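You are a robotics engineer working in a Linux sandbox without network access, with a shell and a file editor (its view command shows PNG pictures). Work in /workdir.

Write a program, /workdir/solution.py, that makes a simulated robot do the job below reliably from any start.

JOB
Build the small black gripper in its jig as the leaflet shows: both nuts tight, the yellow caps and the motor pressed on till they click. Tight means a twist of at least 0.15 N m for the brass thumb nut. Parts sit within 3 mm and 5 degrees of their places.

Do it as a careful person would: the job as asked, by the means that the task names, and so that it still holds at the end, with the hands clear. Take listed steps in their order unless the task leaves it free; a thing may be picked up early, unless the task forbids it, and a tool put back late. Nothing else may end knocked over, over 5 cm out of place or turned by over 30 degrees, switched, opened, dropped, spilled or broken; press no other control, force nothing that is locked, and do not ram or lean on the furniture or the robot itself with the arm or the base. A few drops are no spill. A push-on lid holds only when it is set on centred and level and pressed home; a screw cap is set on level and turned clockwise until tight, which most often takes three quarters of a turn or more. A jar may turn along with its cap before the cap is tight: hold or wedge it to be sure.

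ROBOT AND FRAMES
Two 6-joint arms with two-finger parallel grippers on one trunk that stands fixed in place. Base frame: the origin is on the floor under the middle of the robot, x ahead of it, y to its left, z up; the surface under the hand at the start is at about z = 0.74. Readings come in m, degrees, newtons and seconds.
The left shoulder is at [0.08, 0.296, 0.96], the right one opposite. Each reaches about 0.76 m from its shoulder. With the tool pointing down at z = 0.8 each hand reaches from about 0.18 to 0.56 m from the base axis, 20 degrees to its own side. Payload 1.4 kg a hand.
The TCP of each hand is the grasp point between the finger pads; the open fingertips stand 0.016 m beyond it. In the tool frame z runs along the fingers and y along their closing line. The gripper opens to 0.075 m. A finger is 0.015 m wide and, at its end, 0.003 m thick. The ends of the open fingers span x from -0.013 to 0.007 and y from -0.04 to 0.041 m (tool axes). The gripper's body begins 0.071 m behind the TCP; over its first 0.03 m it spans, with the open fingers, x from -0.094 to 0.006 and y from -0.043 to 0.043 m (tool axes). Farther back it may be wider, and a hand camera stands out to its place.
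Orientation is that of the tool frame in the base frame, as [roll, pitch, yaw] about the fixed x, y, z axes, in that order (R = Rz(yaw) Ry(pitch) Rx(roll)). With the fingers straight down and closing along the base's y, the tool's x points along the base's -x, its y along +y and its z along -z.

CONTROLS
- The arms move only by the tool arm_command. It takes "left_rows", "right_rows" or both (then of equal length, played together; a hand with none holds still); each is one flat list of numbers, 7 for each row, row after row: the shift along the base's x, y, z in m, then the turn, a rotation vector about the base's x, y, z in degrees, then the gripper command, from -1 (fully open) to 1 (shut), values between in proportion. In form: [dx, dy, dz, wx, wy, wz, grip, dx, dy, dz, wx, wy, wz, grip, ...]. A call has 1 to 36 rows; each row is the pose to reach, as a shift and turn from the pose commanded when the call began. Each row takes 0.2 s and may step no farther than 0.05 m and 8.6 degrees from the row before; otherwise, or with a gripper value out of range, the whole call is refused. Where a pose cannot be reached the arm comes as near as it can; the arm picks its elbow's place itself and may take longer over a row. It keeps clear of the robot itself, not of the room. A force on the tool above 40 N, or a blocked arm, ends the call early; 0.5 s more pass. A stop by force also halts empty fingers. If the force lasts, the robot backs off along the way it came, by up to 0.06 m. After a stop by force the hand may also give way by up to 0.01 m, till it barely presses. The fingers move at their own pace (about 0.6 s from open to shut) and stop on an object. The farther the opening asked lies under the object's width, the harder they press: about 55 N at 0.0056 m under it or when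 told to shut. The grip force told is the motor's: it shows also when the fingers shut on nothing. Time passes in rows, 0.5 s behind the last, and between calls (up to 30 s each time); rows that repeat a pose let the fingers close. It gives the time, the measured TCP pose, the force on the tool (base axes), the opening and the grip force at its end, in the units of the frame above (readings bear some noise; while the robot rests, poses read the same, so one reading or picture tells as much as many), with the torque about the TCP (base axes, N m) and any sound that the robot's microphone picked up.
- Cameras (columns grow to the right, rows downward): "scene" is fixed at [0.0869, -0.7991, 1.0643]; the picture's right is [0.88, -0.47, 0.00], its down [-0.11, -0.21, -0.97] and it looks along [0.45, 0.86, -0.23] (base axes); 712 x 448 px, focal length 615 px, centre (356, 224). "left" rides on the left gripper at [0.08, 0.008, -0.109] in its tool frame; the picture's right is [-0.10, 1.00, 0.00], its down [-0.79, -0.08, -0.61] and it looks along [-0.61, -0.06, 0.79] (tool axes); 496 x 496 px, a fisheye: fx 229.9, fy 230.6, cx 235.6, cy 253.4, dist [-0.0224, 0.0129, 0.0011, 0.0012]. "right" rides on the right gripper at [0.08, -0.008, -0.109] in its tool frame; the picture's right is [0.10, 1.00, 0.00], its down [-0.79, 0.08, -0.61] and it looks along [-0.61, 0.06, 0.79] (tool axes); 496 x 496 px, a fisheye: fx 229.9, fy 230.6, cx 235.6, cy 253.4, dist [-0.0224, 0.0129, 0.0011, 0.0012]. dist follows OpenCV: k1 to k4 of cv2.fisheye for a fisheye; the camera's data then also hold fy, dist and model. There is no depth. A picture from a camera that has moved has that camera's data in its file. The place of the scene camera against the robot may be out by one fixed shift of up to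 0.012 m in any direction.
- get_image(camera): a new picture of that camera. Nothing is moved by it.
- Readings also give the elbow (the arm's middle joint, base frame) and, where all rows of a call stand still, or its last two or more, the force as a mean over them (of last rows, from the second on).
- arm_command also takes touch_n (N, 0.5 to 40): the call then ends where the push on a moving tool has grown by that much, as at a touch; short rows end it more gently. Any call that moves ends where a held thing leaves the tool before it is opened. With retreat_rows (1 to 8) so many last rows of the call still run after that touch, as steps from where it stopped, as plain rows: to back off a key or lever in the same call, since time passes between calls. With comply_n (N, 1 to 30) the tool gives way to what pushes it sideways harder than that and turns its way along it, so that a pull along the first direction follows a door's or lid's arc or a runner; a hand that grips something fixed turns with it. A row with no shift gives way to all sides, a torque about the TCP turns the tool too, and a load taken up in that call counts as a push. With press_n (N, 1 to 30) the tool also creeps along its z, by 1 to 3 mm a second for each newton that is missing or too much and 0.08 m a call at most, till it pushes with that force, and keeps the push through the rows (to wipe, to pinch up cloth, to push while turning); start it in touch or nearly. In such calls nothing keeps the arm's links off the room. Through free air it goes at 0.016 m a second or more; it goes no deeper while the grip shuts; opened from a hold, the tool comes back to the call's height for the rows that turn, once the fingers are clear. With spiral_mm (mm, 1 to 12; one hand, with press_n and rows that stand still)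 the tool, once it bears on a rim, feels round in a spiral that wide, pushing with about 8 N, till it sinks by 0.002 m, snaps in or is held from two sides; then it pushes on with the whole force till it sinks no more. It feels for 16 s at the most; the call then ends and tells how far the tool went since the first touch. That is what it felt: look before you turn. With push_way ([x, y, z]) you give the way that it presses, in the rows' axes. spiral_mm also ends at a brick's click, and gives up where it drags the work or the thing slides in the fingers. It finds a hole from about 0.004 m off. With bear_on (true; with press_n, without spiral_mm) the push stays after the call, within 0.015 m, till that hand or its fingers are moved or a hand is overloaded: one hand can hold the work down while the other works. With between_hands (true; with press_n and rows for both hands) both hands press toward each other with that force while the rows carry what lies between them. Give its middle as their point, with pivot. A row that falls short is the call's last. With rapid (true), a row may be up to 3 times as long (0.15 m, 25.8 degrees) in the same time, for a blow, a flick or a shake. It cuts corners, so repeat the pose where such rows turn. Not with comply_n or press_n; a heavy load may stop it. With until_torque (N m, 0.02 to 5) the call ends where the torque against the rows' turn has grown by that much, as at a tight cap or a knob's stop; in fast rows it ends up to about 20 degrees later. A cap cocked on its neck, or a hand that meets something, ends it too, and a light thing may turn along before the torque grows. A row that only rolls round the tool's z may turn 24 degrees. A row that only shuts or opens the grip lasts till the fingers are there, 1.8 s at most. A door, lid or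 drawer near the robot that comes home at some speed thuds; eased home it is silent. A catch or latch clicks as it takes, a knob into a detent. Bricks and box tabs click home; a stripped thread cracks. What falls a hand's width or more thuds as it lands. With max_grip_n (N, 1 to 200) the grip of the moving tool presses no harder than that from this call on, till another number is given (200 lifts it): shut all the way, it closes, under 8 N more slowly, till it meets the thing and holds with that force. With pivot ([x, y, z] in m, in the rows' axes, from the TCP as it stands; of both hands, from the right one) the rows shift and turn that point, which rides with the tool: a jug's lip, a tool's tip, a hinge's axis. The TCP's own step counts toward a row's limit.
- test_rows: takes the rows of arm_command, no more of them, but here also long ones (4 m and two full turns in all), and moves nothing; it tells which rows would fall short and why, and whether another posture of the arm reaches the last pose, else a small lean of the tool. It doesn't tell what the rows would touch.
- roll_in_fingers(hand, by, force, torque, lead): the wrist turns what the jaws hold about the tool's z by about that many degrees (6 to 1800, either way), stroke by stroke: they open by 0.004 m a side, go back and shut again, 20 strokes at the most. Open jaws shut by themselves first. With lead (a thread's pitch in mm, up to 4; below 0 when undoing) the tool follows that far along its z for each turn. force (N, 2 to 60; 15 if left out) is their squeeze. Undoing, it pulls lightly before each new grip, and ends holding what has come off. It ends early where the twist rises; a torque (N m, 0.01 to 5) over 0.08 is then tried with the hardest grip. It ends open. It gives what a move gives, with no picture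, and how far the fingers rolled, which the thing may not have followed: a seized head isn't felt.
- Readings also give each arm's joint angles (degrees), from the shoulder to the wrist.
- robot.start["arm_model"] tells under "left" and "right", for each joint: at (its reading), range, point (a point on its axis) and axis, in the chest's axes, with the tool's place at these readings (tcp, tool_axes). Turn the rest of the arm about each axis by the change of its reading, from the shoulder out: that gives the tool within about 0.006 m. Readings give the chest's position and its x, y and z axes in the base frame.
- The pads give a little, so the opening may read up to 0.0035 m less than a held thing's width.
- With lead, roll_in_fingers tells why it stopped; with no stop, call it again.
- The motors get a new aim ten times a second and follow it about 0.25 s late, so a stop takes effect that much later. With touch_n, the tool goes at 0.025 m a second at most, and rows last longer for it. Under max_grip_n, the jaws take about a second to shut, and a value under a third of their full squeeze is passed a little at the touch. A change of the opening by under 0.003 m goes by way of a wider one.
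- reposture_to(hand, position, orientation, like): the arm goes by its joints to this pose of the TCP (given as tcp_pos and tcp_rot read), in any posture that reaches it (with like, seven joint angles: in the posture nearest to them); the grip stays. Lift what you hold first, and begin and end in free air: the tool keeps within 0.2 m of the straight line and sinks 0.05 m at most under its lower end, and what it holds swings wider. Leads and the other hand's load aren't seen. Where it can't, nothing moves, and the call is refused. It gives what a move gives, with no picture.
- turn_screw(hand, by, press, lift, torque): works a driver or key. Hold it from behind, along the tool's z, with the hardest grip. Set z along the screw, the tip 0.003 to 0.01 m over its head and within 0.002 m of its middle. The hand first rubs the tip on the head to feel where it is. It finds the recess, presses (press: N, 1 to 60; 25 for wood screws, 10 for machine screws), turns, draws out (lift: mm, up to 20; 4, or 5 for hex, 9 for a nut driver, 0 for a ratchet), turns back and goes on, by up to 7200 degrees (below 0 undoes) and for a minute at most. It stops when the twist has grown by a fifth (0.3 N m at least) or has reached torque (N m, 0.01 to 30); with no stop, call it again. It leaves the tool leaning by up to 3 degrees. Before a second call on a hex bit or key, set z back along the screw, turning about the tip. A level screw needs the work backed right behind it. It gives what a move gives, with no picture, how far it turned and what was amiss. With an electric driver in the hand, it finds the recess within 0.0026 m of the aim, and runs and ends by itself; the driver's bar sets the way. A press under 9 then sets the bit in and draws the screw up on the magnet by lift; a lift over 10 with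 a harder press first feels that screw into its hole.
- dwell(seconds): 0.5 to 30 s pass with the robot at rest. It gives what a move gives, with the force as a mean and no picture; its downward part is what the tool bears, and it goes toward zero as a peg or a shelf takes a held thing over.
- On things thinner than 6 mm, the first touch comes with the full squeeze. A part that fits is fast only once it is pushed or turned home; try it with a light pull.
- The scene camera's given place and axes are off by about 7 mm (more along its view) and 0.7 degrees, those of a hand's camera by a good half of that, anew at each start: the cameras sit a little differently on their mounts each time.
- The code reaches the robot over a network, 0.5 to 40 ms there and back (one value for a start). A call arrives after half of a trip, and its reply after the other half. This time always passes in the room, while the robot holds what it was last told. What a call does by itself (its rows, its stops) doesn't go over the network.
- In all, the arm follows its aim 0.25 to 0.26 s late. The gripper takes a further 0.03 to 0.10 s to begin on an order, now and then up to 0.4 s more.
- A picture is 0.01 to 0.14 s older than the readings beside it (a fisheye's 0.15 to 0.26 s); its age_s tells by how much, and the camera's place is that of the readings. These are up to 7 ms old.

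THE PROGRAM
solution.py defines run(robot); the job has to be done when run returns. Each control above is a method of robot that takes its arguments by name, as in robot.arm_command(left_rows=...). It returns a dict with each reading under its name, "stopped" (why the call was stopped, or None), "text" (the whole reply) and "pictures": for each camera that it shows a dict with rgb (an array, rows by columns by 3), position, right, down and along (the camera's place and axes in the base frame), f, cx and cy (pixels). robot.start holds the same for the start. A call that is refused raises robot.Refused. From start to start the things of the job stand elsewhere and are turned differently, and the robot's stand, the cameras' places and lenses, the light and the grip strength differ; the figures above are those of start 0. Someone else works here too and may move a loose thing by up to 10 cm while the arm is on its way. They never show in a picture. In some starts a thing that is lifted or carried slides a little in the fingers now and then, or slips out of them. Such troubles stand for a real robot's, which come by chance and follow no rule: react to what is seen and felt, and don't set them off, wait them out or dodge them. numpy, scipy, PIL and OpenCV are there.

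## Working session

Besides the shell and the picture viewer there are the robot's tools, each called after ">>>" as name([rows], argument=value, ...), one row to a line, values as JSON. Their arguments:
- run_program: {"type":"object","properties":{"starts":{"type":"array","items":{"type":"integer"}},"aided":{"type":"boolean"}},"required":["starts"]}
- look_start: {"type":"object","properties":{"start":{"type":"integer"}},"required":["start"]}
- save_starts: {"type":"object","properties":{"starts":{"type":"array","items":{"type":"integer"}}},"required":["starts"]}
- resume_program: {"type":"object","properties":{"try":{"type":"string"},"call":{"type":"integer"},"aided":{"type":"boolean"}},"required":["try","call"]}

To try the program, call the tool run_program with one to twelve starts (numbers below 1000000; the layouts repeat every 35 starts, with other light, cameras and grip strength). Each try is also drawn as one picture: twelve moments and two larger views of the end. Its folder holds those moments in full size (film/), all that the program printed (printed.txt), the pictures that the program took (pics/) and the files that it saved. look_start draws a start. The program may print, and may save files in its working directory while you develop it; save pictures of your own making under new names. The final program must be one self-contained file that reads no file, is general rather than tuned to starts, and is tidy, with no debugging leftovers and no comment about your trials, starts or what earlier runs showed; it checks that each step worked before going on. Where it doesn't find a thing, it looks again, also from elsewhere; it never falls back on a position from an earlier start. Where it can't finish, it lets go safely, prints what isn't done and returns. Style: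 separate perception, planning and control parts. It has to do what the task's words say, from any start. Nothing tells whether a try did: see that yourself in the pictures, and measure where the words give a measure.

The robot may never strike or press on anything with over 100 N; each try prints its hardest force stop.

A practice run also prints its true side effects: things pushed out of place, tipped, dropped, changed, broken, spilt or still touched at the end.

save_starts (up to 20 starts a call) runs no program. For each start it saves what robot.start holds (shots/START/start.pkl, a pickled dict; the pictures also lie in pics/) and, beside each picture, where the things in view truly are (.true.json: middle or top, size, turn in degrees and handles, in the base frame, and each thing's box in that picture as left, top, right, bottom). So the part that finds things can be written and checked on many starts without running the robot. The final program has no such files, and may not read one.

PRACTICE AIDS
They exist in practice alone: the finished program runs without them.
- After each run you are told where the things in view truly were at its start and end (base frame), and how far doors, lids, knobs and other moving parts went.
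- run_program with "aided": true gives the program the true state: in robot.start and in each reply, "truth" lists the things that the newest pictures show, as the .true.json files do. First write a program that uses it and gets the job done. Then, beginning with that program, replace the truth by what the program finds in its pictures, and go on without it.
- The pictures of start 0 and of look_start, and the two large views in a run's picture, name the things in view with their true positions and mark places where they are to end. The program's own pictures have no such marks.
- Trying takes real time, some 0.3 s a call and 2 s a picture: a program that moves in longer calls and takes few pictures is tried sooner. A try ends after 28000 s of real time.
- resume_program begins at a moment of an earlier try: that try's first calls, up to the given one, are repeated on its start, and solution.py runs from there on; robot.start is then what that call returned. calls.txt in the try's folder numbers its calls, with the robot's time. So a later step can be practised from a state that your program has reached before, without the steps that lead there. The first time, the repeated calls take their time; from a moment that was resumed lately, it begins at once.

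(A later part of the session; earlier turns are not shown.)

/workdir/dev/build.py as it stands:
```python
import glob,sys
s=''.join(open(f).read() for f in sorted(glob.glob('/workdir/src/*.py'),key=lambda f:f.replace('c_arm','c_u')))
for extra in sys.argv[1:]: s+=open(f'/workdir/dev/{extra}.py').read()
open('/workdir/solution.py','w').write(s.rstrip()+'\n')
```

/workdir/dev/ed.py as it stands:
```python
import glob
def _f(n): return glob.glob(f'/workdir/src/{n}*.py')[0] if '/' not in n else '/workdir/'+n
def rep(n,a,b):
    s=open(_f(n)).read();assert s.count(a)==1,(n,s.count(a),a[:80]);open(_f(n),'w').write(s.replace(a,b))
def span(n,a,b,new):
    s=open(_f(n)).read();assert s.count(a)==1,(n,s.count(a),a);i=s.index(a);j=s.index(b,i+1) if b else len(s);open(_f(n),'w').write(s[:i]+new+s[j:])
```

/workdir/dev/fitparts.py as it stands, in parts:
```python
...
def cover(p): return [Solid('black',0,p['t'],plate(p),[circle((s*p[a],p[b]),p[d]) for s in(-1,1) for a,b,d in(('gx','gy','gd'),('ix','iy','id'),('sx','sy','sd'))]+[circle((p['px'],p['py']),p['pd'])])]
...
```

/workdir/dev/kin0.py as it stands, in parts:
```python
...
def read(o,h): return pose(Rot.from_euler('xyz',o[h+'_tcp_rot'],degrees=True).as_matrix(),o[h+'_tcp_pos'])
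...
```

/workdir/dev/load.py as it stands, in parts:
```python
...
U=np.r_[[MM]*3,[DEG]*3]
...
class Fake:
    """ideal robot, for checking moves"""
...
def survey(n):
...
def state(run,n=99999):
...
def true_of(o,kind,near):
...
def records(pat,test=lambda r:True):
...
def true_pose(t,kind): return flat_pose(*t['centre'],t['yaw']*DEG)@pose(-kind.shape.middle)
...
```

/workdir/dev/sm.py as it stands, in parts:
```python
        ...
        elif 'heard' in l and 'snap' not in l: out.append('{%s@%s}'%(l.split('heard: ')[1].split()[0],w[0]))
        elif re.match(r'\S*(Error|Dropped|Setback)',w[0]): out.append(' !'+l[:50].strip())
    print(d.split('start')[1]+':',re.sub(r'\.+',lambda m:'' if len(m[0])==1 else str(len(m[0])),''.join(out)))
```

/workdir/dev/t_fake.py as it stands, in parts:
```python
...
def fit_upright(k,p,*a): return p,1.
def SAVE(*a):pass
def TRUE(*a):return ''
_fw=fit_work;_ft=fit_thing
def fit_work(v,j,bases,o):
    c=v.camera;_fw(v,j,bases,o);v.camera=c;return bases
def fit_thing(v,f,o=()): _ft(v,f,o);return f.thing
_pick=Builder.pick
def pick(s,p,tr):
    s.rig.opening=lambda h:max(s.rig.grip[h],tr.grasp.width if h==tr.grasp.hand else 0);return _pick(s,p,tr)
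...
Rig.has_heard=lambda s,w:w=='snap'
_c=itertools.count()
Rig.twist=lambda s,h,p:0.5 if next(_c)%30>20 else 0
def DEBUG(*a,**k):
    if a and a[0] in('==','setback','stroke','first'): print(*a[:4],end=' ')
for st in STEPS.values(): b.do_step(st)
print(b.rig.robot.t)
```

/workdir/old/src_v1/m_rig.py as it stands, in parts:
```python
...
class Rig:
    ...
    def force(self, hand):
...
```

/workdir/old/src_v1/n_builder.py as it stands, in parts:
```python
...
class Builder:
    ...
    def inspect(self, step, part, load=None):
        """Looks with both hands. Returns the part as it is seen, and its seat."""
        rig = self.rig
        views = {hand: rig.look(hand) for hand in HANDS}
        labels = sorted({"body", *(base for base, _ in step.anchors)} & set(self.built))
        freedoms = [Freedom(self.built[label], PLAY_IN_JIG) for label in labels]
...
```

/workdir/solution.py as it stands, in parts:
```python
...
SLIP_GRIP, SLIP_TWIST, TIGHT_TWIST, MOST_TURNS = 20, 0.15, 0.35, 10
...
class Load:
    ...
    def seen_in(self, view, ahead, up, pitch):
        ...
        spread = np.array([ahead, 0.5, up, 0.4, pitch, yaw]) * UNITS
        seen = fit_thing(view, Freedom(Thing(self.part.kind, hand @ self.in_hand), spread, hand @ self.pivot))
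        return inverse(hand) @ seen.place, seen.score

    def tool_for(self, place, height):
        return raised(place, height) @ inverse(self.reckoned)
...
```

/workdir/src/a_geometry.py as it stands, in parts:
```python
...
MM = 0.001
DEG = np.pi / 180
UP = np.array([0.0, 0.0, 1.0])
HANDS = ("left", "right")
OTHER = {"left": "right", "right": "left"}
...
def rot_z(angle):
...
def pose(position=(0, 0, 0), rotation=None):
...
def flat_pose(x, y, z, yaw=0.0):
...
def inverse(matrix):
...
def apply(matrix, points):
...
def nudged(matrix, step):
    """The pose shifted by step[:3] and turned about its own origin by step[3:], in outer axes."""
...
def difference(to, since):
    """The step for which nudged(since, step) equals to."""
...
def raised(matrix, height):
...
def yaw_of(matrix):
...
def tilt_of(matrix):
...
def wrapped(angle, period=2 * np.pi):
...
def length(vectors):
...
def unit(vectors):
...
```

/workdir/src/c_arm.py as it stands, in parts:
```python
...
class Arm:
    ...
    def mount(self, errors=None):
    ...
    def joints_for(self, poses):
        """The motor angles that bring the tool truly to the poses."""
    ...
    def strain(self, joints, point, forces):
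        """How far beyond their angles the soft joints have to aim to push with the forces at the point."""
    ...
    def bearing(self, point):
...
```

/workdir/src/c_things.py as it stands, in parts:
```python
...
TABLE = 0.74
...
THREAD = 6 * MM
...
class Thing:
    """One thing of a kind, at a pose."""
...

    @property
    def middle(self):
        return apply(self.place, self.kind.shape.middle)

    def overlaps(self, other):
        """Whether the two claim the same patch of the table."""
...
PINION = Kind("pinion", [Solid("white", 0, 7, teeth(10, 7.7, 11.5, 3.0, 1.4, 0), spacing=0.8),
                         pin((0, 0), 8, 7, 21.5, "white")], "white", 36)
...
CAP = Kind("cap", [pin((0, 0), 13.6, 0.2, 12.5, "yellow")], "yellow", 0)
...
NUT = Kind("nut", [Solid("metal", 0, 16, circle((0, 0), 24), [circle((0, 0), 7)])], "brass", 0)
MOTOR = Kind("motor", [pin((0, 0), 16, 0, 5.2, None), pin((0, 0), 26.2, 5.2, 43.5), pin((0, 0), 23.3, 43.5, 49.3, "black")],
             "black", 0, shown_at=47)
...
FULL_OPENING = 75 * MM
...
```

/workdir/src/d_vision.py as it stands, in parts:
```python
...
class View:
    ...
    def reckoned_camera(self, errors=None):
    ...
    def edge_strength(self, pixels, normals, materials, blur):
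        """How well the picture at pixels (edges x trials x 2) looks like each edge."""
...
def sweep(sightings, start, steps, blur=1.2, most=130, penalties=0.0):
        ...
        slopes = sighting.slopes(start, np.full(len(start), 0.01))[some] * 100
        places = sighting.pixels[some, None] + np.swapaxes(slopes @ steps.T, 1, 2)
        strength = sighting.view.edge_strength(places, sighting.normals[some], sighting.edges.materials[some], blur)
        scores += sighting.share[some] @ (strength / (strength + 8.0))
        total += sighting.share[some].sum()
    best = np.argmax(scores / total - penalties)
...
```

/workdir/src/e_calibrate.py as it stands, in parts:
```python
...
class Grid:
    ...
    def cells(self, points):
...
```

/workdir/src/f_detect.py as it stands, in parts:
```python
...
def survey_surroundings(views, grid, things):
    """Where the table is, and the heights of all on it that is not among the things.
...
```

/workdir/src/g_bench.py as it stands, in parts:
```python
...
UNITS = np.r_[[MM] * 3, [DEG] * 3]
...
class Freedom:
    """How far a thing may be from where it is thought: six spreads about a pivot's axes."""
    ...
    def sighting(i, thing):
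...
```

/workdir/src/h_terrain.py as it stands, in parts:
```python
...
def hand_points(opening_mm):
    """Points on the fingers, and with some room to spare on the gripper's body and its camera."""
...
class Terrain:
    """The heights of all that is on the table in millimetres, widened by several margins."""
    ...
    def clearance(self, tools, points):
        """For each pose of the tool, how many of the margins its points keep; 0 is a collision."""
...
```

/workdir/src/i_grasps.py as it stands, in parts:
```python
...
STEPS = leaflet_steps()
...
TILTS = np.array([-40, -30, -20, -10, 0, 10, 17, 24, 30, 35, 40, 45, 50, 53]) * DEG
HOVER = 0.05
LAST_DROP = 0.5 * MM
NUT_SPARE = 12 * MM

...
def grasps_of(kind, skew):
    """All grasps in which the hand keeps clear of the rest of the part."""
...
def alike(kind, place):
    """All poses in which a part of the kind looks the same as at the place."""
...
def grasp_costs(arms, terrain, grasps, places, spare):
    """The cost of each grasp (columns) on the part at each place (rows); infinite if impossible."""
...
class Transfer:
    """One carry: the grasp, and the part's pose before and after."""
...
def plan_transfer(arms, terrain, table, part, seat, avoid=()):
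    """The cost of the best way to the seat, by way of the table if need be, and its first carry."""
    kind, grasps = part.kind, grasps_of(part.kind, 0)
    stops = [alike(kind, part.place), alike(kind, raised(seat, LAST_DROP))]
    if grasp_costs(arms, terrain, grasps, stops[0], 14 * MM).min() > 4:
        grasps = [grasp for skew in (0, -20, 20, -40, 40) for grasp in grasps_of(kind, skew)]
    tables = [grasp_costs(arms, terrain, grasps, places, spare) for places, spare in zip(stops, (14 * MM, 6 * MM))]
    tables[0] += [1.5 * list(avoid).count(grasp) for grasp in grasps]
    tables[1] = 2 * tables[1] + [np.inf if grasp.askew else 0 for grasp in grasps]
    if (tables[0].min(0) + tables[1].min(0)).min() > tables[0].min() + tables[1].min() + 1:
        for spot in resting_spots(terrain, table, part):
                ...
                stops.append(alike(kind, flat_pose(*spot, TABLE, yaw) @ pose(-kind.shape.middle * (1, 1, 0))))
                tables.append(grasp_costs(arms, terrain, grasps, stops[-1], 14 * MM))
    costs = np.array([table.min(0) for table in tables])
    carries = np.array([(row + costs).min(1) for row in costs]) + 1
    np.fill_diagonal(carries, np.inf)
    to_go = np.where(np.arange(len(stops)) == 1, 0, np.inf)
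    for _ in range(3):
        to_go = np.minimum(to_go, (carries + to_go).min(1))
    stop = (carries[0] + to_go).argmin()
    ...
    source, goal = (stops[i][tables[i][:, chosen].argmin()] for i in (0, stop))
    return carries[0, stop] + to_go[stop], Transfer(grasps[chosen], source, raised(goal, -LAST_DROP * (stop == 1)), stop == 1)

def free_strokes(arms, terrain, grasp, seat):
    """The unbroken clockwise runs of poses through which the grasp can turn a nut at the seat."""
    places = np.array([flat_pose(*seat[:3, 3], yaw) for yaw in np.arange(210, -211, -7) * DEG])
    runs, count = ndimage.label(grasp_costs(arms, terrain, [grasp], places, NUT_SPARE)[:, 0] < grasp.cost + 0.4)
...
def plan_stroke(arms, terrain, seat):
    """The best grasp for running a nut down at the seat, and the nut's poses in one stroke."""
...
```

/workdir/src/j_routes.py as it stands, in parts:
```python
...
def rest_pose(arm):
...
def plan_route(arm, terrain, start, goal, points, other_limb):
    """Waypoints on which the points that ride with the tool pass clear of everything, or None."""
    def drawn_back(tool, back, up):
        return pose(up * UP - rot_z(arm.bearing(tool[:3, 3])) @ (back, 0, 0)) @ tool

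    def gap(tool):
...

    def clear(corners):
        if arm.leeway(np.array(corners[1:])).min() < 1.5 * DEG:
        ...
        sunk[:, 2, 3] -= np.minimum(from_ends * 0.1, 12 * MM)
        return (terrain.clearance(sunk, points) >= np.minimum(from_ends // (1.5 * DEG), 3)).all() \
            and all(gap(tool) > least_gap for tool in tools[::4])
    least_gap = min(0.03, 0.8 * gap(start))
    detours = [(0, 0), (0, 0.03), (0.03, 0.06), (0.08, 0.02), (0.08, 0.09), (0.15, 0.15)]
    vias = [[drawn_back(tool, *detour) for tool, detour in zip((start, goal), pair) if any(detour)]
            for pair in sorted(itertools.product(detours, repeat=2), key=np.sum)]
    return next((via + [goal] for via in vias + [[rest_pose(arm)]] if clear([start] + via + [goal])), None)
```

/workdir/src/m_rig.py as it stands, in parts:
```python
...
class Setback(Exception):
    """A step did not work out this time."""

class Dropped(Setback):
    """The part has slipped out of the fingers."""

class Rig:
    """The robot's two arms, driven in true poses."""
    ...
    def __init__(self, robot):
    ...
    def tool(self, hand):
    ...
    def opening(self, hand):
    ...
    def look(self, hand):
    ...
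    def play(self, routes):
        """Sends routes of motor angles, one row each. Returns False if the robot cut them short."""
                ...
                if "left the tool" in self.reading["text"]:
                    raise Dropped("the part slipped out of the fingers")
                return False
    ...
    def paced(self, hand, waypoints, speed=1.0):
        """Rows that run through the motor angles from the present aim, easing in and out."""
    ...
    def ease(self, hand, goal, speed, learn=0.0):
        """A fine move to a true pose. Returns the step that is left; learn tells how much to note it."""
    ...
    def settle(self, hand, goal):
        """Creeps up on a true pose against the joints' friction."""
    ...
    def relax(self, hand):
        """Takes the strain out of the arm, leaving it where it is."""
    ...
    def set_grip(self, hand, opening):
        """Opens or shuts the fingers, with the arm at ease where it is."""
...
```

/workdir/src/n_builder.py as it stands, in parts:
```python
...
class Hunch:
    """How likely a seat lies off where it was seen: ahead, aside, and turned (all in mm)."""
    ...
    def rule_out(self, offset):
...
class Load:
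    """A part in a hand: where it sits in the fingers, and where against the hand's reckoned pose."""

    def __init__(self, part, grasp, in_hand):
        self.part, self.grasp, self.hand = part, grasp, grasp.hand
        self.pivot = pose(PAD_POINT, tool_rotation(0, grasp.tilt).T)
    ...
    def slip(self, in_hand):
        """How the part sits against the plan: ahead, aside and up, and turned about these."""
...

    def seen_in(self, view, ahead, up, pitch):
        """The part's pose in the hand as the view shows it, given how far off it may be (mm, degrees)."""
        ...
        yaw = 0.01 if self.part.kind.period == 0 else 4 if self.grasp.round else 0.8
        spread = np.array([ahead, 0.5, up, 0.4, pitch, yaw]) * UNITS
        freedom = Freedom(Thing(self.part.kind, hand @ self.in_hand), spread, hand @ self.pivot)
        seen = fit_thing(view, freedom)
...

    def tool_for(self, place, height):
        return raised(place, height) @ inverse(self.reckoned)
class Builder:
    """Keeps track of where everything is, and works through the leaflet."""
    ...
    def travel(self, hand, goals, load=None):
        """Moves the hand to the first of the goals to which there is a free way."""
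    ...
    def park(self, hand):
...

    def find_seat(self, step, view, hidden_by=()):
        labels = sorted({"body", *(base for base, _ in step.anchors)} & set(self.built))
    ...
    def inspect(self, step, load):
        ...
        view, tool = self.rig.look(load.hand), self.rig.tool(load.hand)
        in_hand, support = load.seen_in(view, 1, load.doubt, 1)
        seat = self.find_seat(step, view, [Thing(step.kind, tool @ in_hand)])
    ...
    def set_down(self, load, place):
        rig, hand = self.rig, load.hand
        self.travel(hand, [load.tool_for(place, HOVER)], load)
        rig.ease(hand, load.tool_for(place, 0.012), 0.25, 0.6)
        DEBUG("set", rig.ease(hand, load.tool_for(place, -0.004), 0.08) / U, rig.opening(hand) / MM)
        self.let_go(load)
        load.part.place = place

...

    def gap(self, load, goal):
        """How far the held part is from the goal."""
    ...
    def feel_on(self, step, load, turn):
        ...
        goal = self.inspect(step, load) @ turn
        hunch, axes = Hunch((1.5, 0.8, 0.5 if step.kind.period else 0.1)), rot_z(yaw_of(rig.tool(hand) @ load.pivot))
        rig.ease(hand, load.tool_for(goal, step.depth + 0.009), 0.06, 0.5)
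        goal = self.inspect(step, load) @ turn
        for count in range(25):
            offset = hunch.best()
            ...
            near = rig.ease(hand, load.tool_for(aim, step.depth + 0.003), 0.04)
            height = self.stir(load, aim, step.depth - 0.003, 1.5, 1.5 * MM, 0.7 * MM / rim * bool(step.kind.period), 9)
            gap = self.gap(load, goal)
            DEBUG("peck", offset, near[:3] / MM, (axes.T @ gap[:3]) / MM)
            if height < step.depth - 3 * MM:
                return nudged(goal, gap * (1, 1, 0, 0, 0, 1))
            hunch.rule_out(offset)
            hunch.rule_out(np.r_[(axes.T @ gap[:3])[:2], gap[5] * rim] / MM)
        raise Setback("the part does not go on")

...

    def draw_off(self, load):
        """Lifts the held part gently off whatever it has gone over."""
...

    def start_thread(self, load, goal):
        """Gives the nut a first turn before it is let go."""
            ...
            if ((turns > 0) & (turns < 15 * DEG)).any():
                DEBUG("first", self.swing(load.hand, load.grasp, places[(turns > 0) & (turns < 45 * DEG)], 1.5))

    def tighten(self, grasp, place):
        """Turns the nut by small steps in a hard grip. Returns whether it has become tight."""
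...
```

```bash
cd /workdir; cat > /tmp/e.py <<'E'
import sys; sys.path.insert(0,'dev')
from ed import *
span('n_','        freedom = Freedom(Thing(self.part.kind, hand','    def tool_for','''        seen = fit_thing(view, Freedom(Thing(self.part.kind, hand @ self.in_hand), spread, hand @ self.pivot))
        return inverse(hand) @ seen.place, seen.score

''')
E
python /tmp/e.py; cat > /tmp/p.py <<'E'
exec(open('/workdir/dev/load.py').read())
import re
arr=lambda l:[np.array(x.split(),float) for x in re.findall(r'\[(.*?)\]',l)]
N=0;t0=time.time();S=[]
for r in records('024',lambda r:r['what'] in('shut','watch')):
    k=STEPS[r['label']].kind
    if r['what']=='shut': sh=r;first=True;continue
    if not first: continue
    first=False
    t=true_of({'truth':sh['truth']},k,sh['tool'][:3,3]); t2=true_of({'truth':r['truth']},k,r['tool'][:3,3])
    if t is None or t2 is None: continue
    G=[g for g in grasps_of(k,0) if g.hand==r['hand'] and abs(g.width/MM-r['width'])<.1 and abs(g.tilt/DEG-r['tilt'])<.1]
    g=min(G,key=lambda g:min(length(difference(p@g.tool,sh['tool'])*(10,10,0,1,1,1)) for p in alike(k,true_pose(t,k))))
    L=Load(Thing(k,None),g,inverse(g.tool));s=arr(sh['line'])[1]*U
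    if 'link' in k.name and abs(g.level-2.5*MM)<1e-6: s[2]+=2.5*MM
    L.in_hand=L.pivot@nudged(np.eye(4),s)@inverse(g.tool@L.pivot)
    a,sa=L.seen_in(r['view'],1,.4,1);w,sw=L.seen_in(r['view'],2.5,2.5,4);N+=1;S.append(sa)
    dz=(t2['centre'][2]-r['tool'][2,3]-t['centre'][2]+sh['tool'][2,3])/MM
    if sw>sa+0.07 or sa<.35 or abs(dz)>3.5 or t2['tilt']>3: print(r['run'][9:],r['n'],r['label'],r['tilt'],'%.2f %.2f'%(sa,sw),(L.slip(w)-s)/U,'dz %.1f'%dz,t2['tilt'])
print(N,time.time()-t0,np.percentile(S,[0,5,50]))
E
python /tmp/p.py
```

```text
0 214 sensor 10.0 0.51 0.59 [ 3.32 -0.08 -3.48  0.05 -4.91 -0.24] dz 0.7 0
0 329 left idler cap 24.0 0.51 0.59 [-4.57  0.12  4.34  0.11 -3.36 -0.  ] dz -0.4 1
0 352 left gear cap 17.0 0.41 0.63 [ 2.95 -0.33 -3.93 -0.02 -0.94 -0.  ] dz 0.5 0
0 381 right idler cap 17.0 0.51 0.56 [ 2.21 -0.06 -1.63  0.06 -2.27 -0.  ] dz -59.7 0
0 404 right gear cap 17.0 0.28 0.45 [ 2.62  0.34 -1.66 -0.01 -5.57  0.  ] dz -1.0 0
36 214 sensor 17.0 0.46 0.55 [ 3.98 -0.19 -3.97 -0.06 -4.01  0.22] dz -0.1 0
36 372 left gear cap 17.0 0.34 0.65 [ 4.09  0.11 -2.91 -0.    9.32  0.  ] dz -58.9 0
36 401 right idler cap 17.0 0.38 0.53 [ 0.33  0.16  0.54 -0.03  6.69  0.  ] dz -0.7 1
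36 489 right pad 30.0 0.38 0.50 [ 5.04  0.38 -2.55  0.08 -2.83 -0.4 ] dz 0.9 0
36 679 right nut 10.0 0.63 0.62 [ 0.03  0.08 -0.63 -0.07  1.66 -0.  ] dz -63.1 0
37 211 sensor 10.0 0.42 0.49 [ 2.99 -0.29 -3.5   0.02 -4.84 -0.01] dz 1.1 1
37 387 left idler cap 24.0 0.40 0.49 [ 1.05 -0.15  0.04  0.03 -4.53 -0.  ] dz -0.1 0
37 410 left gear cap 17.0 0.53 0.70 [ 3.74 -0.47 -3.25  0.02 -2.57 -0.  ] dz 0.0 1
37 435 right idler cap 24.0 0.44 0.59 [-0.1  -0.05 -0.59 -0.01  6.16 -0.  ] dz -56.7 0
37 458 right gear cap 24.0 0.33 0.49 [-0.82 -0.12  1.27  0.08  6.33  0.01] dz 1.8 1
37 514 right pad 40.0 0.48 0.66 [ 0.58 -0.01  2.42  0.02 13.17 -0.03] dz 0.2 1
37 559 cover 10.0 0.21 0.38 [-14.9   -0.39   2.99  -0.31   5.52   0.13] dz 0.6 1Traceback (most recent call last):
  File "/tmp/p.py", line 17, in <module>
    a,sa=L.seen_in(r['view'],1,.4,1);w,sw=L.seen_in(r['view'],2.5,2.5,4);N+=1;S.append(sa)
                                          ~~~~~~~~~^^^^^^^^^^^^^^^^^^^^^
  File "/workdir/src/n_builder.py", line 41, in seen_in
    seen = fit_thing(view, Freedom(Thing(self.part.kind, hand @ self.in_hand), spread, hand @ self.pivot))
  File "/workdir/src/g_bench.py", line 36, in fit_thing
    start, _ = sweep([sighting], np.zeros(6), trials, penalties=0.004 * length(trials / freedom.spread) ** 2)
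               ~~~~~^^^^^^^^^^^^^^^^^^^^^^^^^^^^^^^^^^^^^^^^^^^^^^^^^^^^^^^^^^^^^^^^^^^^^^^^^^^^^^^^^^^^^^^^^
  File "/workdir/src/d_vision.py", line 185, in sweep
    strength = sighting.view.edge_strength(places, sighting.normals[some], sighting.edges.materials[some], blur)
  File "/workdir/src/d_vision.py", line 65, in edge_strength
    fall = -(sample(across, pixels) * normals[..., :1] + sample(down, pixels) * normals[..., 1:])
             ~~~~~~^^^^^^^^^^^^^^^^
  File "/workdir/src/d_vision.py", line 8, in sample
    return cv2.remap(image, pixels.astype(np.float32), None, cv2.INTER_LINEAR)
           ~~~~~~~~~^^^^^^^^^^^^^^^^^^^^^^^^^^^^^^^^^^^^^^^^^^^^^^^^^^^^^^^^^^
cv2.error: OpenCV(4.12.0) /io/opencv/modules/imgproc/src/imgwarp.cpp:1713: error: (-215:Assertion failed) dst.cols < SHRT_MAX && dst.rows < SHRT_MAX && src.cols < SHRT_MAX && src.rows < SHRT_MAX in function 'remap'
```

```bash
cd /workdir; cat > /tmp/e.py <<'E'
import sys; sys.path.insert(0,'dev')
from ed import *
rep('d_','''        places = sighting.pixels[some, None] + np.swapaxes(slopes @ steps.T, 1, 2)
        strength = sighting.view.edge_strength(places, sighting.normals[some], sighting.edges.materials[some], blur)
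        scores += sighting.share[some] @ (strength / (strength + 8.0))
''','''        for batch in (slice(first, first + 4000) for first in range(0, len(steps), 4000)):
            places = sighting.pixels[some, None] + np.swapaxes(slopes @ steps[batch].T, 1, 2)
            strength = sighting.view.edge_strength(places, sighting.normals[some], sighting.edges.materials[some], blur)
            scores[batch] += sighting.share[some] @ (strength / (strength + 8.0))
''')
E
python /tmp/e.py; python - <<'E'
s=open('/tmp/p.py').read()
s=s.replace("if sw>sa+0.07 or sa<.35 or abs(dz)>3.5 or t2['tilt']>3:","d=apply(w,k.shape.middle)-apply(L.in_hand,k.shape.middle);ray=unit(apply(w,k.shape.middle)-r['view'].arm.mount()[:3,3])\n    if sw>sa+0.1 and length(np.cross(d,ray))>1.5*MM or 30>abs(dz)>3 or t2['tilt']>3:")
open('/tmp/p.py','w').write(s)
E
python /tmp/p.py; grep -h -A12 "== .* cap" runs/024*/log.txt | grep shut | awk '{print $3}' | sort | uniq -c
```

```text
37 514 right pad 40.0 0.48 0.66 [ 0.58 -0.01  2.42  0.02 13.17 -0.03] dz 0.2 1
37 559 cover 10.0 0.21 0.38 [-14.9   -0.39   2.99  -0.31   5.52   0.13] dz 0.6 1
38 248 pinion 10.0 0.27 0.45 [-5.88 -0.05  0.26 -0.11 -0.87 -1.92] dz 0.0 0
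42 209 right idler link 17.0 0.40 0.56 [ 7.38 -0.32 -0.35  0.08  0.18  0.38] dz 1.0 1
42 240 sensor 30.0 0.32 0.47 [ 0.98  0.02  2.29 -0.33 23.51  0.43] dz -1.4 0
42 440 right idler cap 17.0 0.35 0.45 [ 1.19 -0.38  0.19  0.04 -4.53 -0.  ] dz -22.5 0
42 567 cover 10.0 0.25 0.36 [-13.84  -0.49  -2.44  -0.05  -0.66   0.08] dz 0.3 1
43 147 left idler link 35.0 0.31 0.56 [ 5.45  0.    0.87 -0.17 -0.34 -0.31] dz -0.1 1
43 248 pinion 10.0 0.32 0.54 [-7.1   0.37  2.15  0.02 -0.33 -1.52] dz 0.8 0
47 432 right idler cap 30.0 0.47 0.54 [ 0.97  0.14 -1.    0.04 -3.39  0.  ] dz -23.3 0
50 248 pinion 17.0 0.39 0.52 [-8.77  0.12  1.38 -0.06 -3.06 -1.67] dz -0.2 0
50 742 left pad 45.0 0.52 0.66 [ 1.14 -0.08  1.47  0.06  8.23 -0.03] dz -1.9 1
50 796 right pad 40.0 0.49 0.66 [-0.22  0.1   2.6  -0.19 12.16 -0.07] dz 0.8 1
51 245 pinion 17.0 0.30 0.50 [-7.53  0.58  0.38  0.07 -2.94  0.62] dz -0.5 0
51 529 left pad 40.0 0.52 0.66 [-0.04  0.03  2.33 -0.02 11.28  0.08] dz 0.7 0
52 293 left finger 24.0 0.45 0.45 [ 0.67  0.07 -0.97  0.11  6.36 -0.46] dz -1.4 4
54 165 left idler link 24.0 0.38 0.60 [ 6.7   0.05 -0.16 -0.1   0.48 -0.25] dz 1.0 1
54 268 pinion 10.0 0.35 0.69 [-5.64 -0.61  0.34 -0.13 -0.69 -0.87] dz 0.2 0
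193 15.13014030456543 [0.21 0.32 0.51]
      1 12.40
      5 12.50
     12 12.60
      9 12.70
      7 12.80
      7 12.90
      4 13.00
```

```bash
cd /workdir; cat > /tmp/e.py <<'E'
import sys; sys.path.insert(0,'dev')
from ed import *
rep('c_t','''    def overlaps(self''','''    @property
    def on_table(self):
        return self.place[2, 3] < TABLE + 5 * MM and tilt_of(self.place) < 3 * DEG

    def overlaps(self''')
rep('i_','''    tables = [grasp_costs(arms, terrain, grasps, places, spare) for places, spare in zip(stops, (14 * MM, 6 * MM))]
''','''    spares = (ROOMY if part.on_table else CRAMPED, RELEASE)
    tables = [grasp_costs(arms, terrain, grasps, places, spare) for places, spare in zip(stops, spares)]
''')
rep('i_','''stops[0], 14 * MM).min() > 4:''','''stops[0], ROOMY).min() > 4:''')
rep('i_','''stops[-1], 14 * MM))''','''stops[-1], ROOMY))''')
rep('i_','''NUT_SPARE = 12 * MM''','''
# How much wider than a part the fingers open: to take it from the table, to take it from
# among other things, to let it go, and to turn freely round a nut.
ROOMY, CRAMPED, RELEASE, NUT_SPARE = 14 * MM, 7 * MM, 6 * MM, 12 * MM''')
rep('i_','''[np.inf if grasp.askew else 0 for grasp in grasps]
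    if (tables''','''[np.inf if grasp.askew else 2 * (grasp.tilt > 42 * DEG) for grasp in grasps]
    if not part.on_table or (tables''')
rep('i_','''    np.fill_diagonal(carries, np.inf)
''','''    np.fill_diagonal(carries, np.inf)
    if not part.on_table:
        carries[0, 1] = np.inf
''')
rep('i_','''[alike(kind, part.place), alike''','''[alike(kind, raised(part.place, LAST_DROP)), alike''')
rep('i_','''Transfer(grasps[chosen], source, raised''','''Transfer(grasps[chosen], raised(source, -LAST_DROP), raised''')
rep('g_','''def fit_work(''','''def fit_seated(view, kind, seat, others):
    """A part that has been let go at its seat. Returns it as seen, and whether it sits right."""
    snug, free = (fit_thing(view, Freedom(Thing(kind, seat), np.array(spread) * UNITS, seat), others)
                  for spread in ([0.4, 0.4, 0.7, 0.5, 0.5, 1.5], [2, 2, 1.5, 0.5, 0.5, 5 if kind.period else 0.01]))
    turned = abs(wrapped(yaw_of(free.place) - yaw_of(seat), kind.period or 1e-3)) > 4 * DEG and free.score > snug.score - 0.02
    return free, snug.score > max(0.28, free.score - 0.12) and not turned


def fit_work(''')
span('n_','    def pick(','    def find_seat','''    def reach_on_table(self, part, grasp):
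        """Brings the fingers round a part on the table. Returns its pose, and how sure its height is (mm)."""
        rig, hand = self.rig, grasp.hand
        view = rig.look(hand)
        place, support = fit_upright(part.kind, part.place, [view], 5 * MM, 0.7 * MM)
        DEBUG("hover", difference(place, part.place)[[0, 1, 2, 5]] / U[[0, 1, 2, 5]], support)
        if support < 0.35:
            raise Lost("the part is no longer where it was")
        part.place = place
        terrain, lowest = self.terrain(), raised(place @ grasp.tool, -grasp.level)
        openings = [opening for opening in (grasp.opening(ROOMY), grasp.opening(2 * ROOMY))
                    if grasp.level < 4 * MM or terrain.clearance(lowest[None], hand_points(round(opening / MM)))[0] > 1]
        rig.grip[hand] = openings[0] if openings else grasp.opening(ROOMY)
        target = lowest if openings else place @ grasp.tool
        for height, speed, learn in ((0.022, 0.3, 0.6), (0.008, 0.12, 0.4)):
            rig.ease(hand, raised(target, height), speed, learn)
        if openings:
            floor = self.touch_table(hand, target)
            place, _ = fit_upright(part.kind, raised(place, floor - place[2, 3]), [view], 4 * MM, 0.05 * MM, 0.1)
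            DEBUG("floor", (floor - TABLE) / MM, difference(place @ grasp.tool, rig.tool(hand)) / U)
        if grasp.level:
            rig.settle(hand, place @ grasp.tool)
        elif length(difference(place @ grasp.tool, rig.tool(hand))[:2]) > 2.5 * MM:
            rig.ease(hand, raised(place @ grasp.tool, 0.006), 0.08, 0.5)
            place = raised(place, self.touch_table(hand, place @ grasp.tool) - place[2, 3])
        return place, 0.4 if openings else 1.5

    def reach_on_work(self, part, grasp):
        """Brings the fingers round a part that rests on other things. Returns as reach_on_table does."""
        rig, hand = self.rig, grasp.hand
        view, others = rig.look(hand), [self.jig, *self.built.values()]
        fit_work(view, self.jig, [], [part, *others])
        seen = fit_thing(view, Freedom(part, np.array([1, 1, 1, 2, 2, 2]) * UNITS), others)
        DEBUG("perched", difference(seen.place, part.place) / U, seen.score, TRUE(seen))
        if seen.score < 0.28:
            raise Lost("the part is no longer where it was")
        place = view.reckoned_camera() @ inverse(view.camera) @ seen.place
        rig.grip[hand] = grasp.opening(CRAMPED)
        rig.ease(hand, raised(place @ grasp.tool, 0.03), 0.3, 0.6)
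        for height in (0.018, 0):
            rig.settle(hand, raised(place @ grasp.tool, height))
        return place, 1.5

    def pick(self, part, transfer):
        rig, grasp, hand = self.rig, transfer.grasp, transfer.grasp.hand
        part.place = raised(transfer.source, TABLE - transfer.source[2, 3] if part.on_table else 0)
        self.park(OTHER[hand])
        rig.grip[hand] = FULL_OPENING
        self.travel(hand, [raised(part.place @ grasp.tool, HOVER)])
        place, doubt = self.reach_on_table(part, grasp) if part.on_table else self.reach_on_work(part, grasp)
        rig.set_grip(hand, 0.0)
        if not grasp.width - 3 * MM < rig.opening(hand) < grasp.span + 1.5 * MM:
            DEBUG("shut", rig.opening(hand) / MM)
            self.let_go(hand, min(rig.opening(hand) + RELEASE, FULL_OPENING))
            raise Lost("the fingers missed the part")
        load = self.load = Load(part, grasp, inverse(rig.tool(hand)) @ place, doubt)
        before = load.slip(load.in_hand)
        load.in_hand, support = load.seen_in(rig.look(hand), 1.5, 0.5)
        load.reckoned = load.in_hand
        DEBUG("shut", rig.opening(hand) / MM, before / U, load.slip(load.in_hand) / U, support, TRUE(Thing(part.kind, rig.tool(hand) @ load.in_hand)))
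        if part.on_table:
            rig.ease(hand, raised(place @ grasp.tool, HOVER), 0.3)
        else:
            self.draw_off(hand)
        return load

''')
rep('n_','''    def __init__(self, part, grasp, in_hand):
        self.part, self.grasp, self.hand = part, grasp, grasp.hand''','''    def __init__(self, part, grasp, in_hand, doubt):
        self.part, self.grasp, self.hand, self.doubt = part, grasp, grasp.hand, doubt''')
rep('n_','def seen_in(self, view, ahead, up, pitch):','def seen_in(self, view, ahead, pitch):')
rep('n_','[ahead, 0.5, up, 0.4, pitch, yaw]','[ahead, 0.5, self.doubt, 0.4, pitch, yaw]')
rep('n_','load.seen_in(view, 1, load.doubt, 1)','load.seen_in(view, 1.2, 1.3)')
span('n_','''        self.let_go(load)
        load.part.place''','    def gap(','''        self.let_go(hand, load.grasp.opening(RELEASE))
        load.part.place = place

    def let_go(self, hand, opening):
        """Opens the fingers with the arm at ease, and lifts them clear."""
        rig = self.rig
        rig.relax(hand)
        self.load, start = None, rig.tool(hand)
        rig.set_grip(hand, opening)
        rig.ease(hand, raised(start, 0.015), 0.1)
        rig.ease(hand, raised(start, HOVER), 0.3)

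''')
rep('n_','''        hunch, axes = Hunch((1.5, 0.8, 0.5 if step.kind.period else 0.1)), rot_z''','''        turn_spread = 1.5 if step.kind is PINION else 0.6 if step.kind.period else 0.1
        hunch, axes = Hunch((1.5 + 1.5 * (load.grasp.tilt > 42 * DEG), 0.8, turn_spread)), rot_z''')
rep('n_','for count in range(25):','for count in range(14):')
rep('n_','''            hunch.rule_out(np.r_[(axes.T @ gap[:3])[:2], gap[5] * rim] / MM)
''','')
rep('n_','''if height < step.depth - 3 * MM:''','''if height < step.depth - (4 * MM if step.depth > 10 * MM else 3 * MM):''')
rep('n_','''aim, step.depth - 0.003, 1.5,''','''aim, step.depth - (4 * MM if step.depth > 10 * MM else 3 * MM), 1.5,''')
rep('n_','''    def draw_off(self, load):''','''    def draw_off(self, hand):''')
rep('n_','''        rig, hand = self.rig, load.hand
        rig.relax(hand)
        start = rig.tool(hand)''','''        rig = self.rig
        rig.relax(hand)
        start = rig.tool(hand)''')
span('n_','''        self.let_go(load)
        self.check_seat(step, hand, turn)''','    def start_thread','''        self.let_go(hand, load.grasp.opening(RELEASE))
        load.part.place = self.jig.place @ step.seat @ turn

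    def check_seat(self, step, part, hand):
        """Looks at a part that has been set on, and notes where it is. Returns whether it sits right."""
        view = self.rig.look(hand)
        seat = self.find_seat(step, view, [part]) @ inverse(self.jig.place @ step.seat) @ part.place
        seen, right = fit_seated(view, part.kind, seat, [self.jig, *self.built.values()])
        DEBUG("seated", difference(seen.place, seat) / U, seen.score, right, TRUE(Thing(step.kind, seat)))
        part.place, part.score = seen.place, seen.score
        return right

    def swing(self, grasp, places, force=0.0):
        """Carries the hand round with the nut's poses, bearing down with the force. Returns the twist on it."""
        hand, axis = grasp.hand, places[0][:3, 3]
        arm = self.arms[hand]
        aims = [joints + arm.strain(joints, axis, -force * UP) for joints in arm.joints_for(places @ grasp.tool)]
        self.rig.play({hand: self.rig.paced(hand, aims, 1.1)})
        return self.rig.twist(hand, axis)

''')
rep('n_','self.swing(load.hand, load.grasp,','self.swing(load.grasp,')
span('n_','    def tighten(','','''    def stroke(self, grasp, places, pace):
        """Turns the nut through the poses, so many at a time. Returns whether it has become tight."""
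        rig, hand = self.rig, grasp.hand
        rig.set_grip(hand, 0.0)
        if abs(rig.opening(hand) - grasp.width) > 4 * MM:
            raise Setback("the fingers missed the nut")
        done, twist = 1, 0.0
        seen = []
        while done < len(places) and twist < TIGHT_TWIST:
            count = 1 if twist > TIGHT_TWIST / 2 else pace
            twist = self.swing(grasp, places[done:done + count], 1.0)
            seen.append(round(twist * 100))
            done += count
        DEBUG("turn", *seen, rig.opening(hand) / MM, (difference(rig.tool(hand) @ inverse(grasp.tool), places[0]) / U)[:3])
        rig.set_grip(hand, grasp.opening(NUT_SPARE))
        return twist >= TIGHT_TWIST

    def screw_down(self, step, part):
        """Runs the nut down stroke by stroke, and feels for the twist more often as it nears the cover."""
        rig, halfway = self.rig, pose(-THREAD / 2 * UP)
        grasp, places = plan_stroke(self.arms, self.terrain(part), self.jig.place @ step.seat @ halfway)
        if len(places) < 7:
            raise Setback("there is no room to turn the nut")
        hand, middle = grasp.hand, len(places) // 2
        DEBUG("stroke", hand, grasp.tilt / DEG, len(places) * 7 - 7)
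        self.park(OTHER[hand])
        rig.grip[hand] = FULL_OPENING
        self.travel(hand, [raised(places[middle] @ grasp.tool, HOVER)])
        view = rig.look(hand)
        seat = self.find_seat(step, view, [part])
        places[:, :3, 3] = (view.reckoned_camera() @ inverse(view.camera) @ seat @ halfway)[:3, 3]
        rig.grip[hand] = grasp.opening(NUT_SPARE)
        for height, speed in ((0.025, 0.3), (0, 0.12)):
            rig.ease(hand, raised(places[middle] @ grasp.tool, height), speed)
        for turns in np.arange(0, MOST_TURNS, (len(places) - 1) * STROKE_STEP / (2 * np.pi)):
            self.swing(grasp, places[::-1] if turns else places[middle::-1])
            if self.stroke(grasp, places, 7 if turns < FREE_TURNS else 2):
                break
        else:
            raise Setback("the nut does not get tight")
        rig.ease(hand, raised(rig.tool(hand), HOVER), 0.2)
        part.place = self.jig.place @ step.seat @ halfway @ halfway
        DEBUG("NOTE", "tight %.1f" % turns)
        if not self.check_seat(step, part, hand) and turns < FREE_TURNS:
            raise Setback("the nut binds before it is down")

    def set_on(self, step):
        """Brings a part to the step's seat, trying again after setbacks. Returns the part."""
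        avoid, reseats = [], 0
        for attempt in range(12):
            seat = self.jig.place @ step.seat
            parts = [part for part in self.loose if part.kind is step.kind]
            plans = [(*plan_transfer(self.arms, self.terrain(part), self.table, part, seat, avoid), part)
                     for part in [part for part in parts if not part.on_table] or parts]
            cost, transfer, part = min(plans, key=lambda plan: plan[0])
            hand = transfer.grasp.hand
            DEBUG("==", step.label, hand, transfer.grasp.width / MM, transfer.grasp.tilt / DEG, transfer.final, cost)
            assert cost < np.inf
            try:
                load = self.pick(part, transfer)
                if not transfer.final:
                    self.set_down(load, transfer.goal)
                    continue
                self.insert(step, load, transfer.goal)
                if self.check_seat(step, part, hand) or step.kind in (CAP, MOTOR, NUT) or reseats == 2:
                    return part
                reseats += 1
                DEBUG("NOTE", "reseat")
                if part.score < 0.4:
                    raise Lost("the part has not stayed in its seat")
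            except Lost as lost:
                DEBUG("setback", lost)
                if self.load:
                    self.load = None
                    SAVE(self, "dropped", step.label, part, hand)
                    DEBUG("at", self.rig.tool(hand)[:3, 3] / MM)
                    part.place = flat_pose(*self.rig.tool(hand)[:2, 3], TABLE)
                self.search(part, hand)
            except Setback as setback:
                DEBUG("setback", setback)
                avoid.append(transfer.grasp)
                if self.load:
                    assert len(avoid) < 4
                    self.draw_off(hand)
                    self.set_down(self.load, part.place)
        raise RuntimeError("gave up")

    def do_step(self, step):
        part, seat = self.set_on(step), self.jig.place @ step.seat
        if step.kind is NUT:
            self.screw_down(step, part)
            seat = raised(seat, -THREAD)
        self.loose.remove(part)
        self.built[step.label] = Thing(step.kind, seat)
''')
rep('m_','''class Dropped(Setback):
    """The part has slipped out of the fingers."""''','''class Lost(Setback):
    """A part is not where it was thought to be."""''')
rep('m_','raise Dropped(','raise Lost(')
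rep('i_','np.arange(210, -211, -7) * DEG]','np.arange(30, -31, -1) * STROKE_STEP]')
rep('i_','HOVER = 0.05\n','HOVER = 0.05\nSTROKE_STEP = 7 * DEG\n')
rep('dev/t_fake.py','_pick=Builder.pick','def fit_seated(v,k,s,o): return Thing(k,s),True\n_pick=Builder.pick')
rep('dev/t_fake.py','_c=itertools','_sd=Builder.screw_down\ndef sd(s,*a):\n    s.rig.opening=lambda h:max(s.rig.grip[h],.023);_sd(s,*a)\nBuilder.screw_down=sd\n_c=itertools')
E
python /tmp/e.py; python dev/t_fake.py 43
```

```text
== body left 29.0 == left gear link left 13.0 == right gear link left 13.0 == left idler link left 13.0 == right idler link right 13.0 == right idler link left 13.0 == sensor left 24.0 == pinion left 8.0 == left finger left 14.8 == left finger left 14.8 == right finger right 14.8 == right finger left 14.8 == left idler cap left 13.6 == left gear cap left 13.6 == right idler cap left 13.6 == right gear cap right 13.6 setback there is no free way == right gear cap right 13.6 setback there is no free way == right gear cap right 13.6 setback there is no free way == right gear cap right 13.6 setback there is no free way == right gear cap right 13.6 setback there is no free way == right gear cap right 13.6 == right gear cap left 13.6 == left pad left 15.0 == right pad left 15.0 == cover right 54.0 == cover left 54.0 == left nut right 23.5 == left nut left 23.5 first 0 stroke left 10.0 182 == right nut right 23.5 first 0.5 stroke left 24.0 154 == motor left 26.6 1009.999999999998
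```

```bash
cd /workdir; sed -e 's/print(\*a\[:4\],end=. .)/print(*a)/' dev/t_fake.py | sed 's/^for st in STEPS.values(): b.do_step(st)/_tr=Builder.travel\ndef tr(s,h,g,l=None):\n    try: return _tr(s,h,g,l)\n    except Setback: print(h,l is not None,s.rig.tool(h)[:3,3],g[0][:3,3],s.arms[h].joints_for(g[0])\/DEG,s.limb(OTHER[h]).query(limb_points(s.arms[h],g[0]))[0].min(),s.rig.tool(OTHER[h])[:3,3]);raise\nBuilder.travel=tr\n&/' > /tmp/p.py; python /tmp/p.py 43 | grep -A3 "right gear cap" | head -8
```

```text
== right gear cap right 13.6 35.0 True 1.820125
right False [ 0.31 -0.39  0.95] [ 0.6  -0.36  0.81] [-2.62 49.92 76.05 24.94 20.38 32.04] 0.5721940111593021 [0.31 0.39 0.95]
setback there is no free way
== right gear cap right 13.6 29.999999999999996 True 2.138275816694599
right False [ 0.31 -0.39  0.95] [ 0.6  -0.36  0.81] [-3.67 53.36 67.84 33.85 17.23 32.49] 0.5816112829101487 [0.31 0.39 0.95]
setback there is no free way
== right gear cap right 13.6 40.0 True 2.152
right False [ 0.31 -0.39  0.95] [ 0.6  -0.36  0.81] [-1.55 47.28 83.22 16.19 23.56 31.31] 0.5643739825412257 [0.31 0.39 0.95]
```

```bash
cd /workdir; cat > /tmp/e.py <<'E'
import sys; sys.path.insert(0,'dev')
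from ed import *
rep('j_','''def drawn_back(tool, back, up):
        return pose(up * UP - rot_z(arm.bearing(tool[:3, 3])) @ (back, 0, 0)) @ tool''','''def drawn_back(tool, back, up, aside=0):
        return pose(up * UP - rot_z(arm.bearing(tool[:3, 3])) @ (back, aside, 0)) @ tool''')
rep('j_','def clear(corners):','def clear(corners, margins):')
rep('j_','(1.5 * DEG), 3))','(1.5 * DEG), margins))')
rep('j_','(0.08, 0.09), (0.15, 0.15)]','(0.08, 0.09), (0.15, 0.15), (0.03, 0.06, 0.07), (0.03, 0.06, -0.07)]')
rep('j_','key=np.sum)]','key=lambda pair: np.abs(np.concatenate(pair)).sum())]')
rep('j_','''    return next((via + [goal] for via in vias + [[rest_pose(arm)]] if clear([start] + via + [goal])), None)''','''    return next((via + [goal] for margins in (3, 1) for via in vias + [[rest_pose(arm)]] if clear([start, *via, goal], margins)), None)''')
E
python /tmp/e.py; cat > dev/t_fake.py <<'E'
exec(open('/workdir/dev/load.py').read())
def fit_upright(k,p,*a): return p,1.
def SAVE(*a):pass
def TRUE(*a):return ''
def fit_work(v,j,bases,o): return bases
def fit_thing(v,f,o=()): return f.thing
rng=np.random.default_rng(int(time.time()))
def fit_seated(v,k,s,o): return Thing(k,s),rng.random()>RESEAT
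_pick=Builder.pick
def pick(s,p,tr):
    s.rig.opening=lambda h:max(s.rig.grip[h],tr.grasp.width if h==tr.grasp.hand else 0);return _pick(s,p,tr)
Builder.pick=pick
_sd=Builder.screw_down
def sd(s,*a):
    global RESEAT
    s.rig.opening=lambda h:max(s.rig.grip[h],.023);r,RESEAT=RESEAT,0;_sd(s,*a);RESEAT=r
Builder.screw_down=sd
Rig.has_heard=lambda s,w:w=='snap'
Rig.twist=lambda s,h,p:0.5
def DEBUG(*a,**k):
    global last
    if a and a[0]=='==': last=a
    if a and (a[0]=='setback' or a[0]=='==' and a[-1]>9 or a[0]=='stroke' and a[-1]<100): print('  ',*[round(x,1) if isinstance(x,float) else x for x in a[1:]],end=';')
RESEAT=float(sys.argv[2])
for n in sys.argv[3:]:
    b=Builder(Fake(0));t0=time.time()
    if '_' in n: s=state(n,1);b.jig,b.loose,b.table,b.surroundings=s.jig,s.loose,s.table,s.surroundings;arms=s.arms
    else:
        arms,views,jig,P=survey(int(n));b.jig,b.loose=jig,P;b.table,b.surroundings=survey_surroundings(views[:12],Terrain.COARSE,P+[jig])
    for h in HANDS: b.arms[h].errors=arms[h].errors
    for p in b.loose:
        if rng.random()<float(sys.argv[1]):
            room=b.terrain(p).room(b.table)
            for _ in range(50):
                d=rot_z(rng.uniform(0,7))@(rng.uniform(.03,.1),0,0);m=p.middle+d
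                if room[Terrain.COARSE.cells(m)]>p.kind.shape.radius+.01 and m[0]>.21 and min(length((m-a.base)[:2]) for a in arms.values())<.68: p.place=pose(d)@p.place;break
    print(n,end=':')
    try:
        for st in STEPS.values(): b.do_step(st)
    except Exception as e: print(' FAIL',repr(e),last,[p.middle for p in b.loose if p.kind is st.kind],end='')
    print(' sim %.0f cpu %.0f'%(b.rig.robot.t,time.time()-t0),flush=True)
E
(python dev/t_fake.py 1 0 0 36 37 41 42 43 47 48 50 51 52 54 024_start38 024_start39 > /tmp/o1.txt 2>&1 &  python dev/t_fake.py 0 0.5 0 36 37 41 42 43 47 48 50 51 52 54 024_start38 024_start39 > /tmp/o2.txt 2>&1; wait); cut -c1-400 /tmp/o1.txt; echo; cut -c1-400 /tmp/o2.txt
```

```text
0: sim 979 cpu 7
36: sim 869 cpu 8
37: sim 970 cpu 7
41: sim 925 cpu 7
42: sim 930 cpu 8
43: sim 1000 cpu 7
47: sim 931 cpu 6
48: sim 887 cpu 6
50: sim 957 cpu 6
51:   there is no free way;   there is no free way; sim 879 cpu 8
52: sim 977 cpu 9
54: sim 1040 cpu 8
024_start38: sim 850 cpu 5
024_start39: sim 856 cpu 6

0: sim 1281 cpu 10
36: sim 1437 cpu 11
37: sim 1246 cpu 9
41: sim 1259 cpu 9
42: sim 1504 cpu 10
43:   left finger left 14.8 50.0 False 9.6; sim 1522 cpu 11
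47: sim 1709 cpu 10
48:   right pad right 30.0 50.0 False 12.5; sim 1310 cpu 10
50: sim 1500 cpu 11
51: sim 1441 cpu 9
52: sim 2084 cpu 16
54: sim 1418 cpu 9
024_start38: sim 1583 cpu 11
024_start39: sim 1499 cpu 10
```

```bash
cd /workdir; sed -i "s/Error|Dropped|Setback/Error|Lost|Setback/" dev/sm.py; rm -rf runs/00[2-7]* runs/01[2-8]*; python dev/build.py x1 harness
```

```text
(no output)
```

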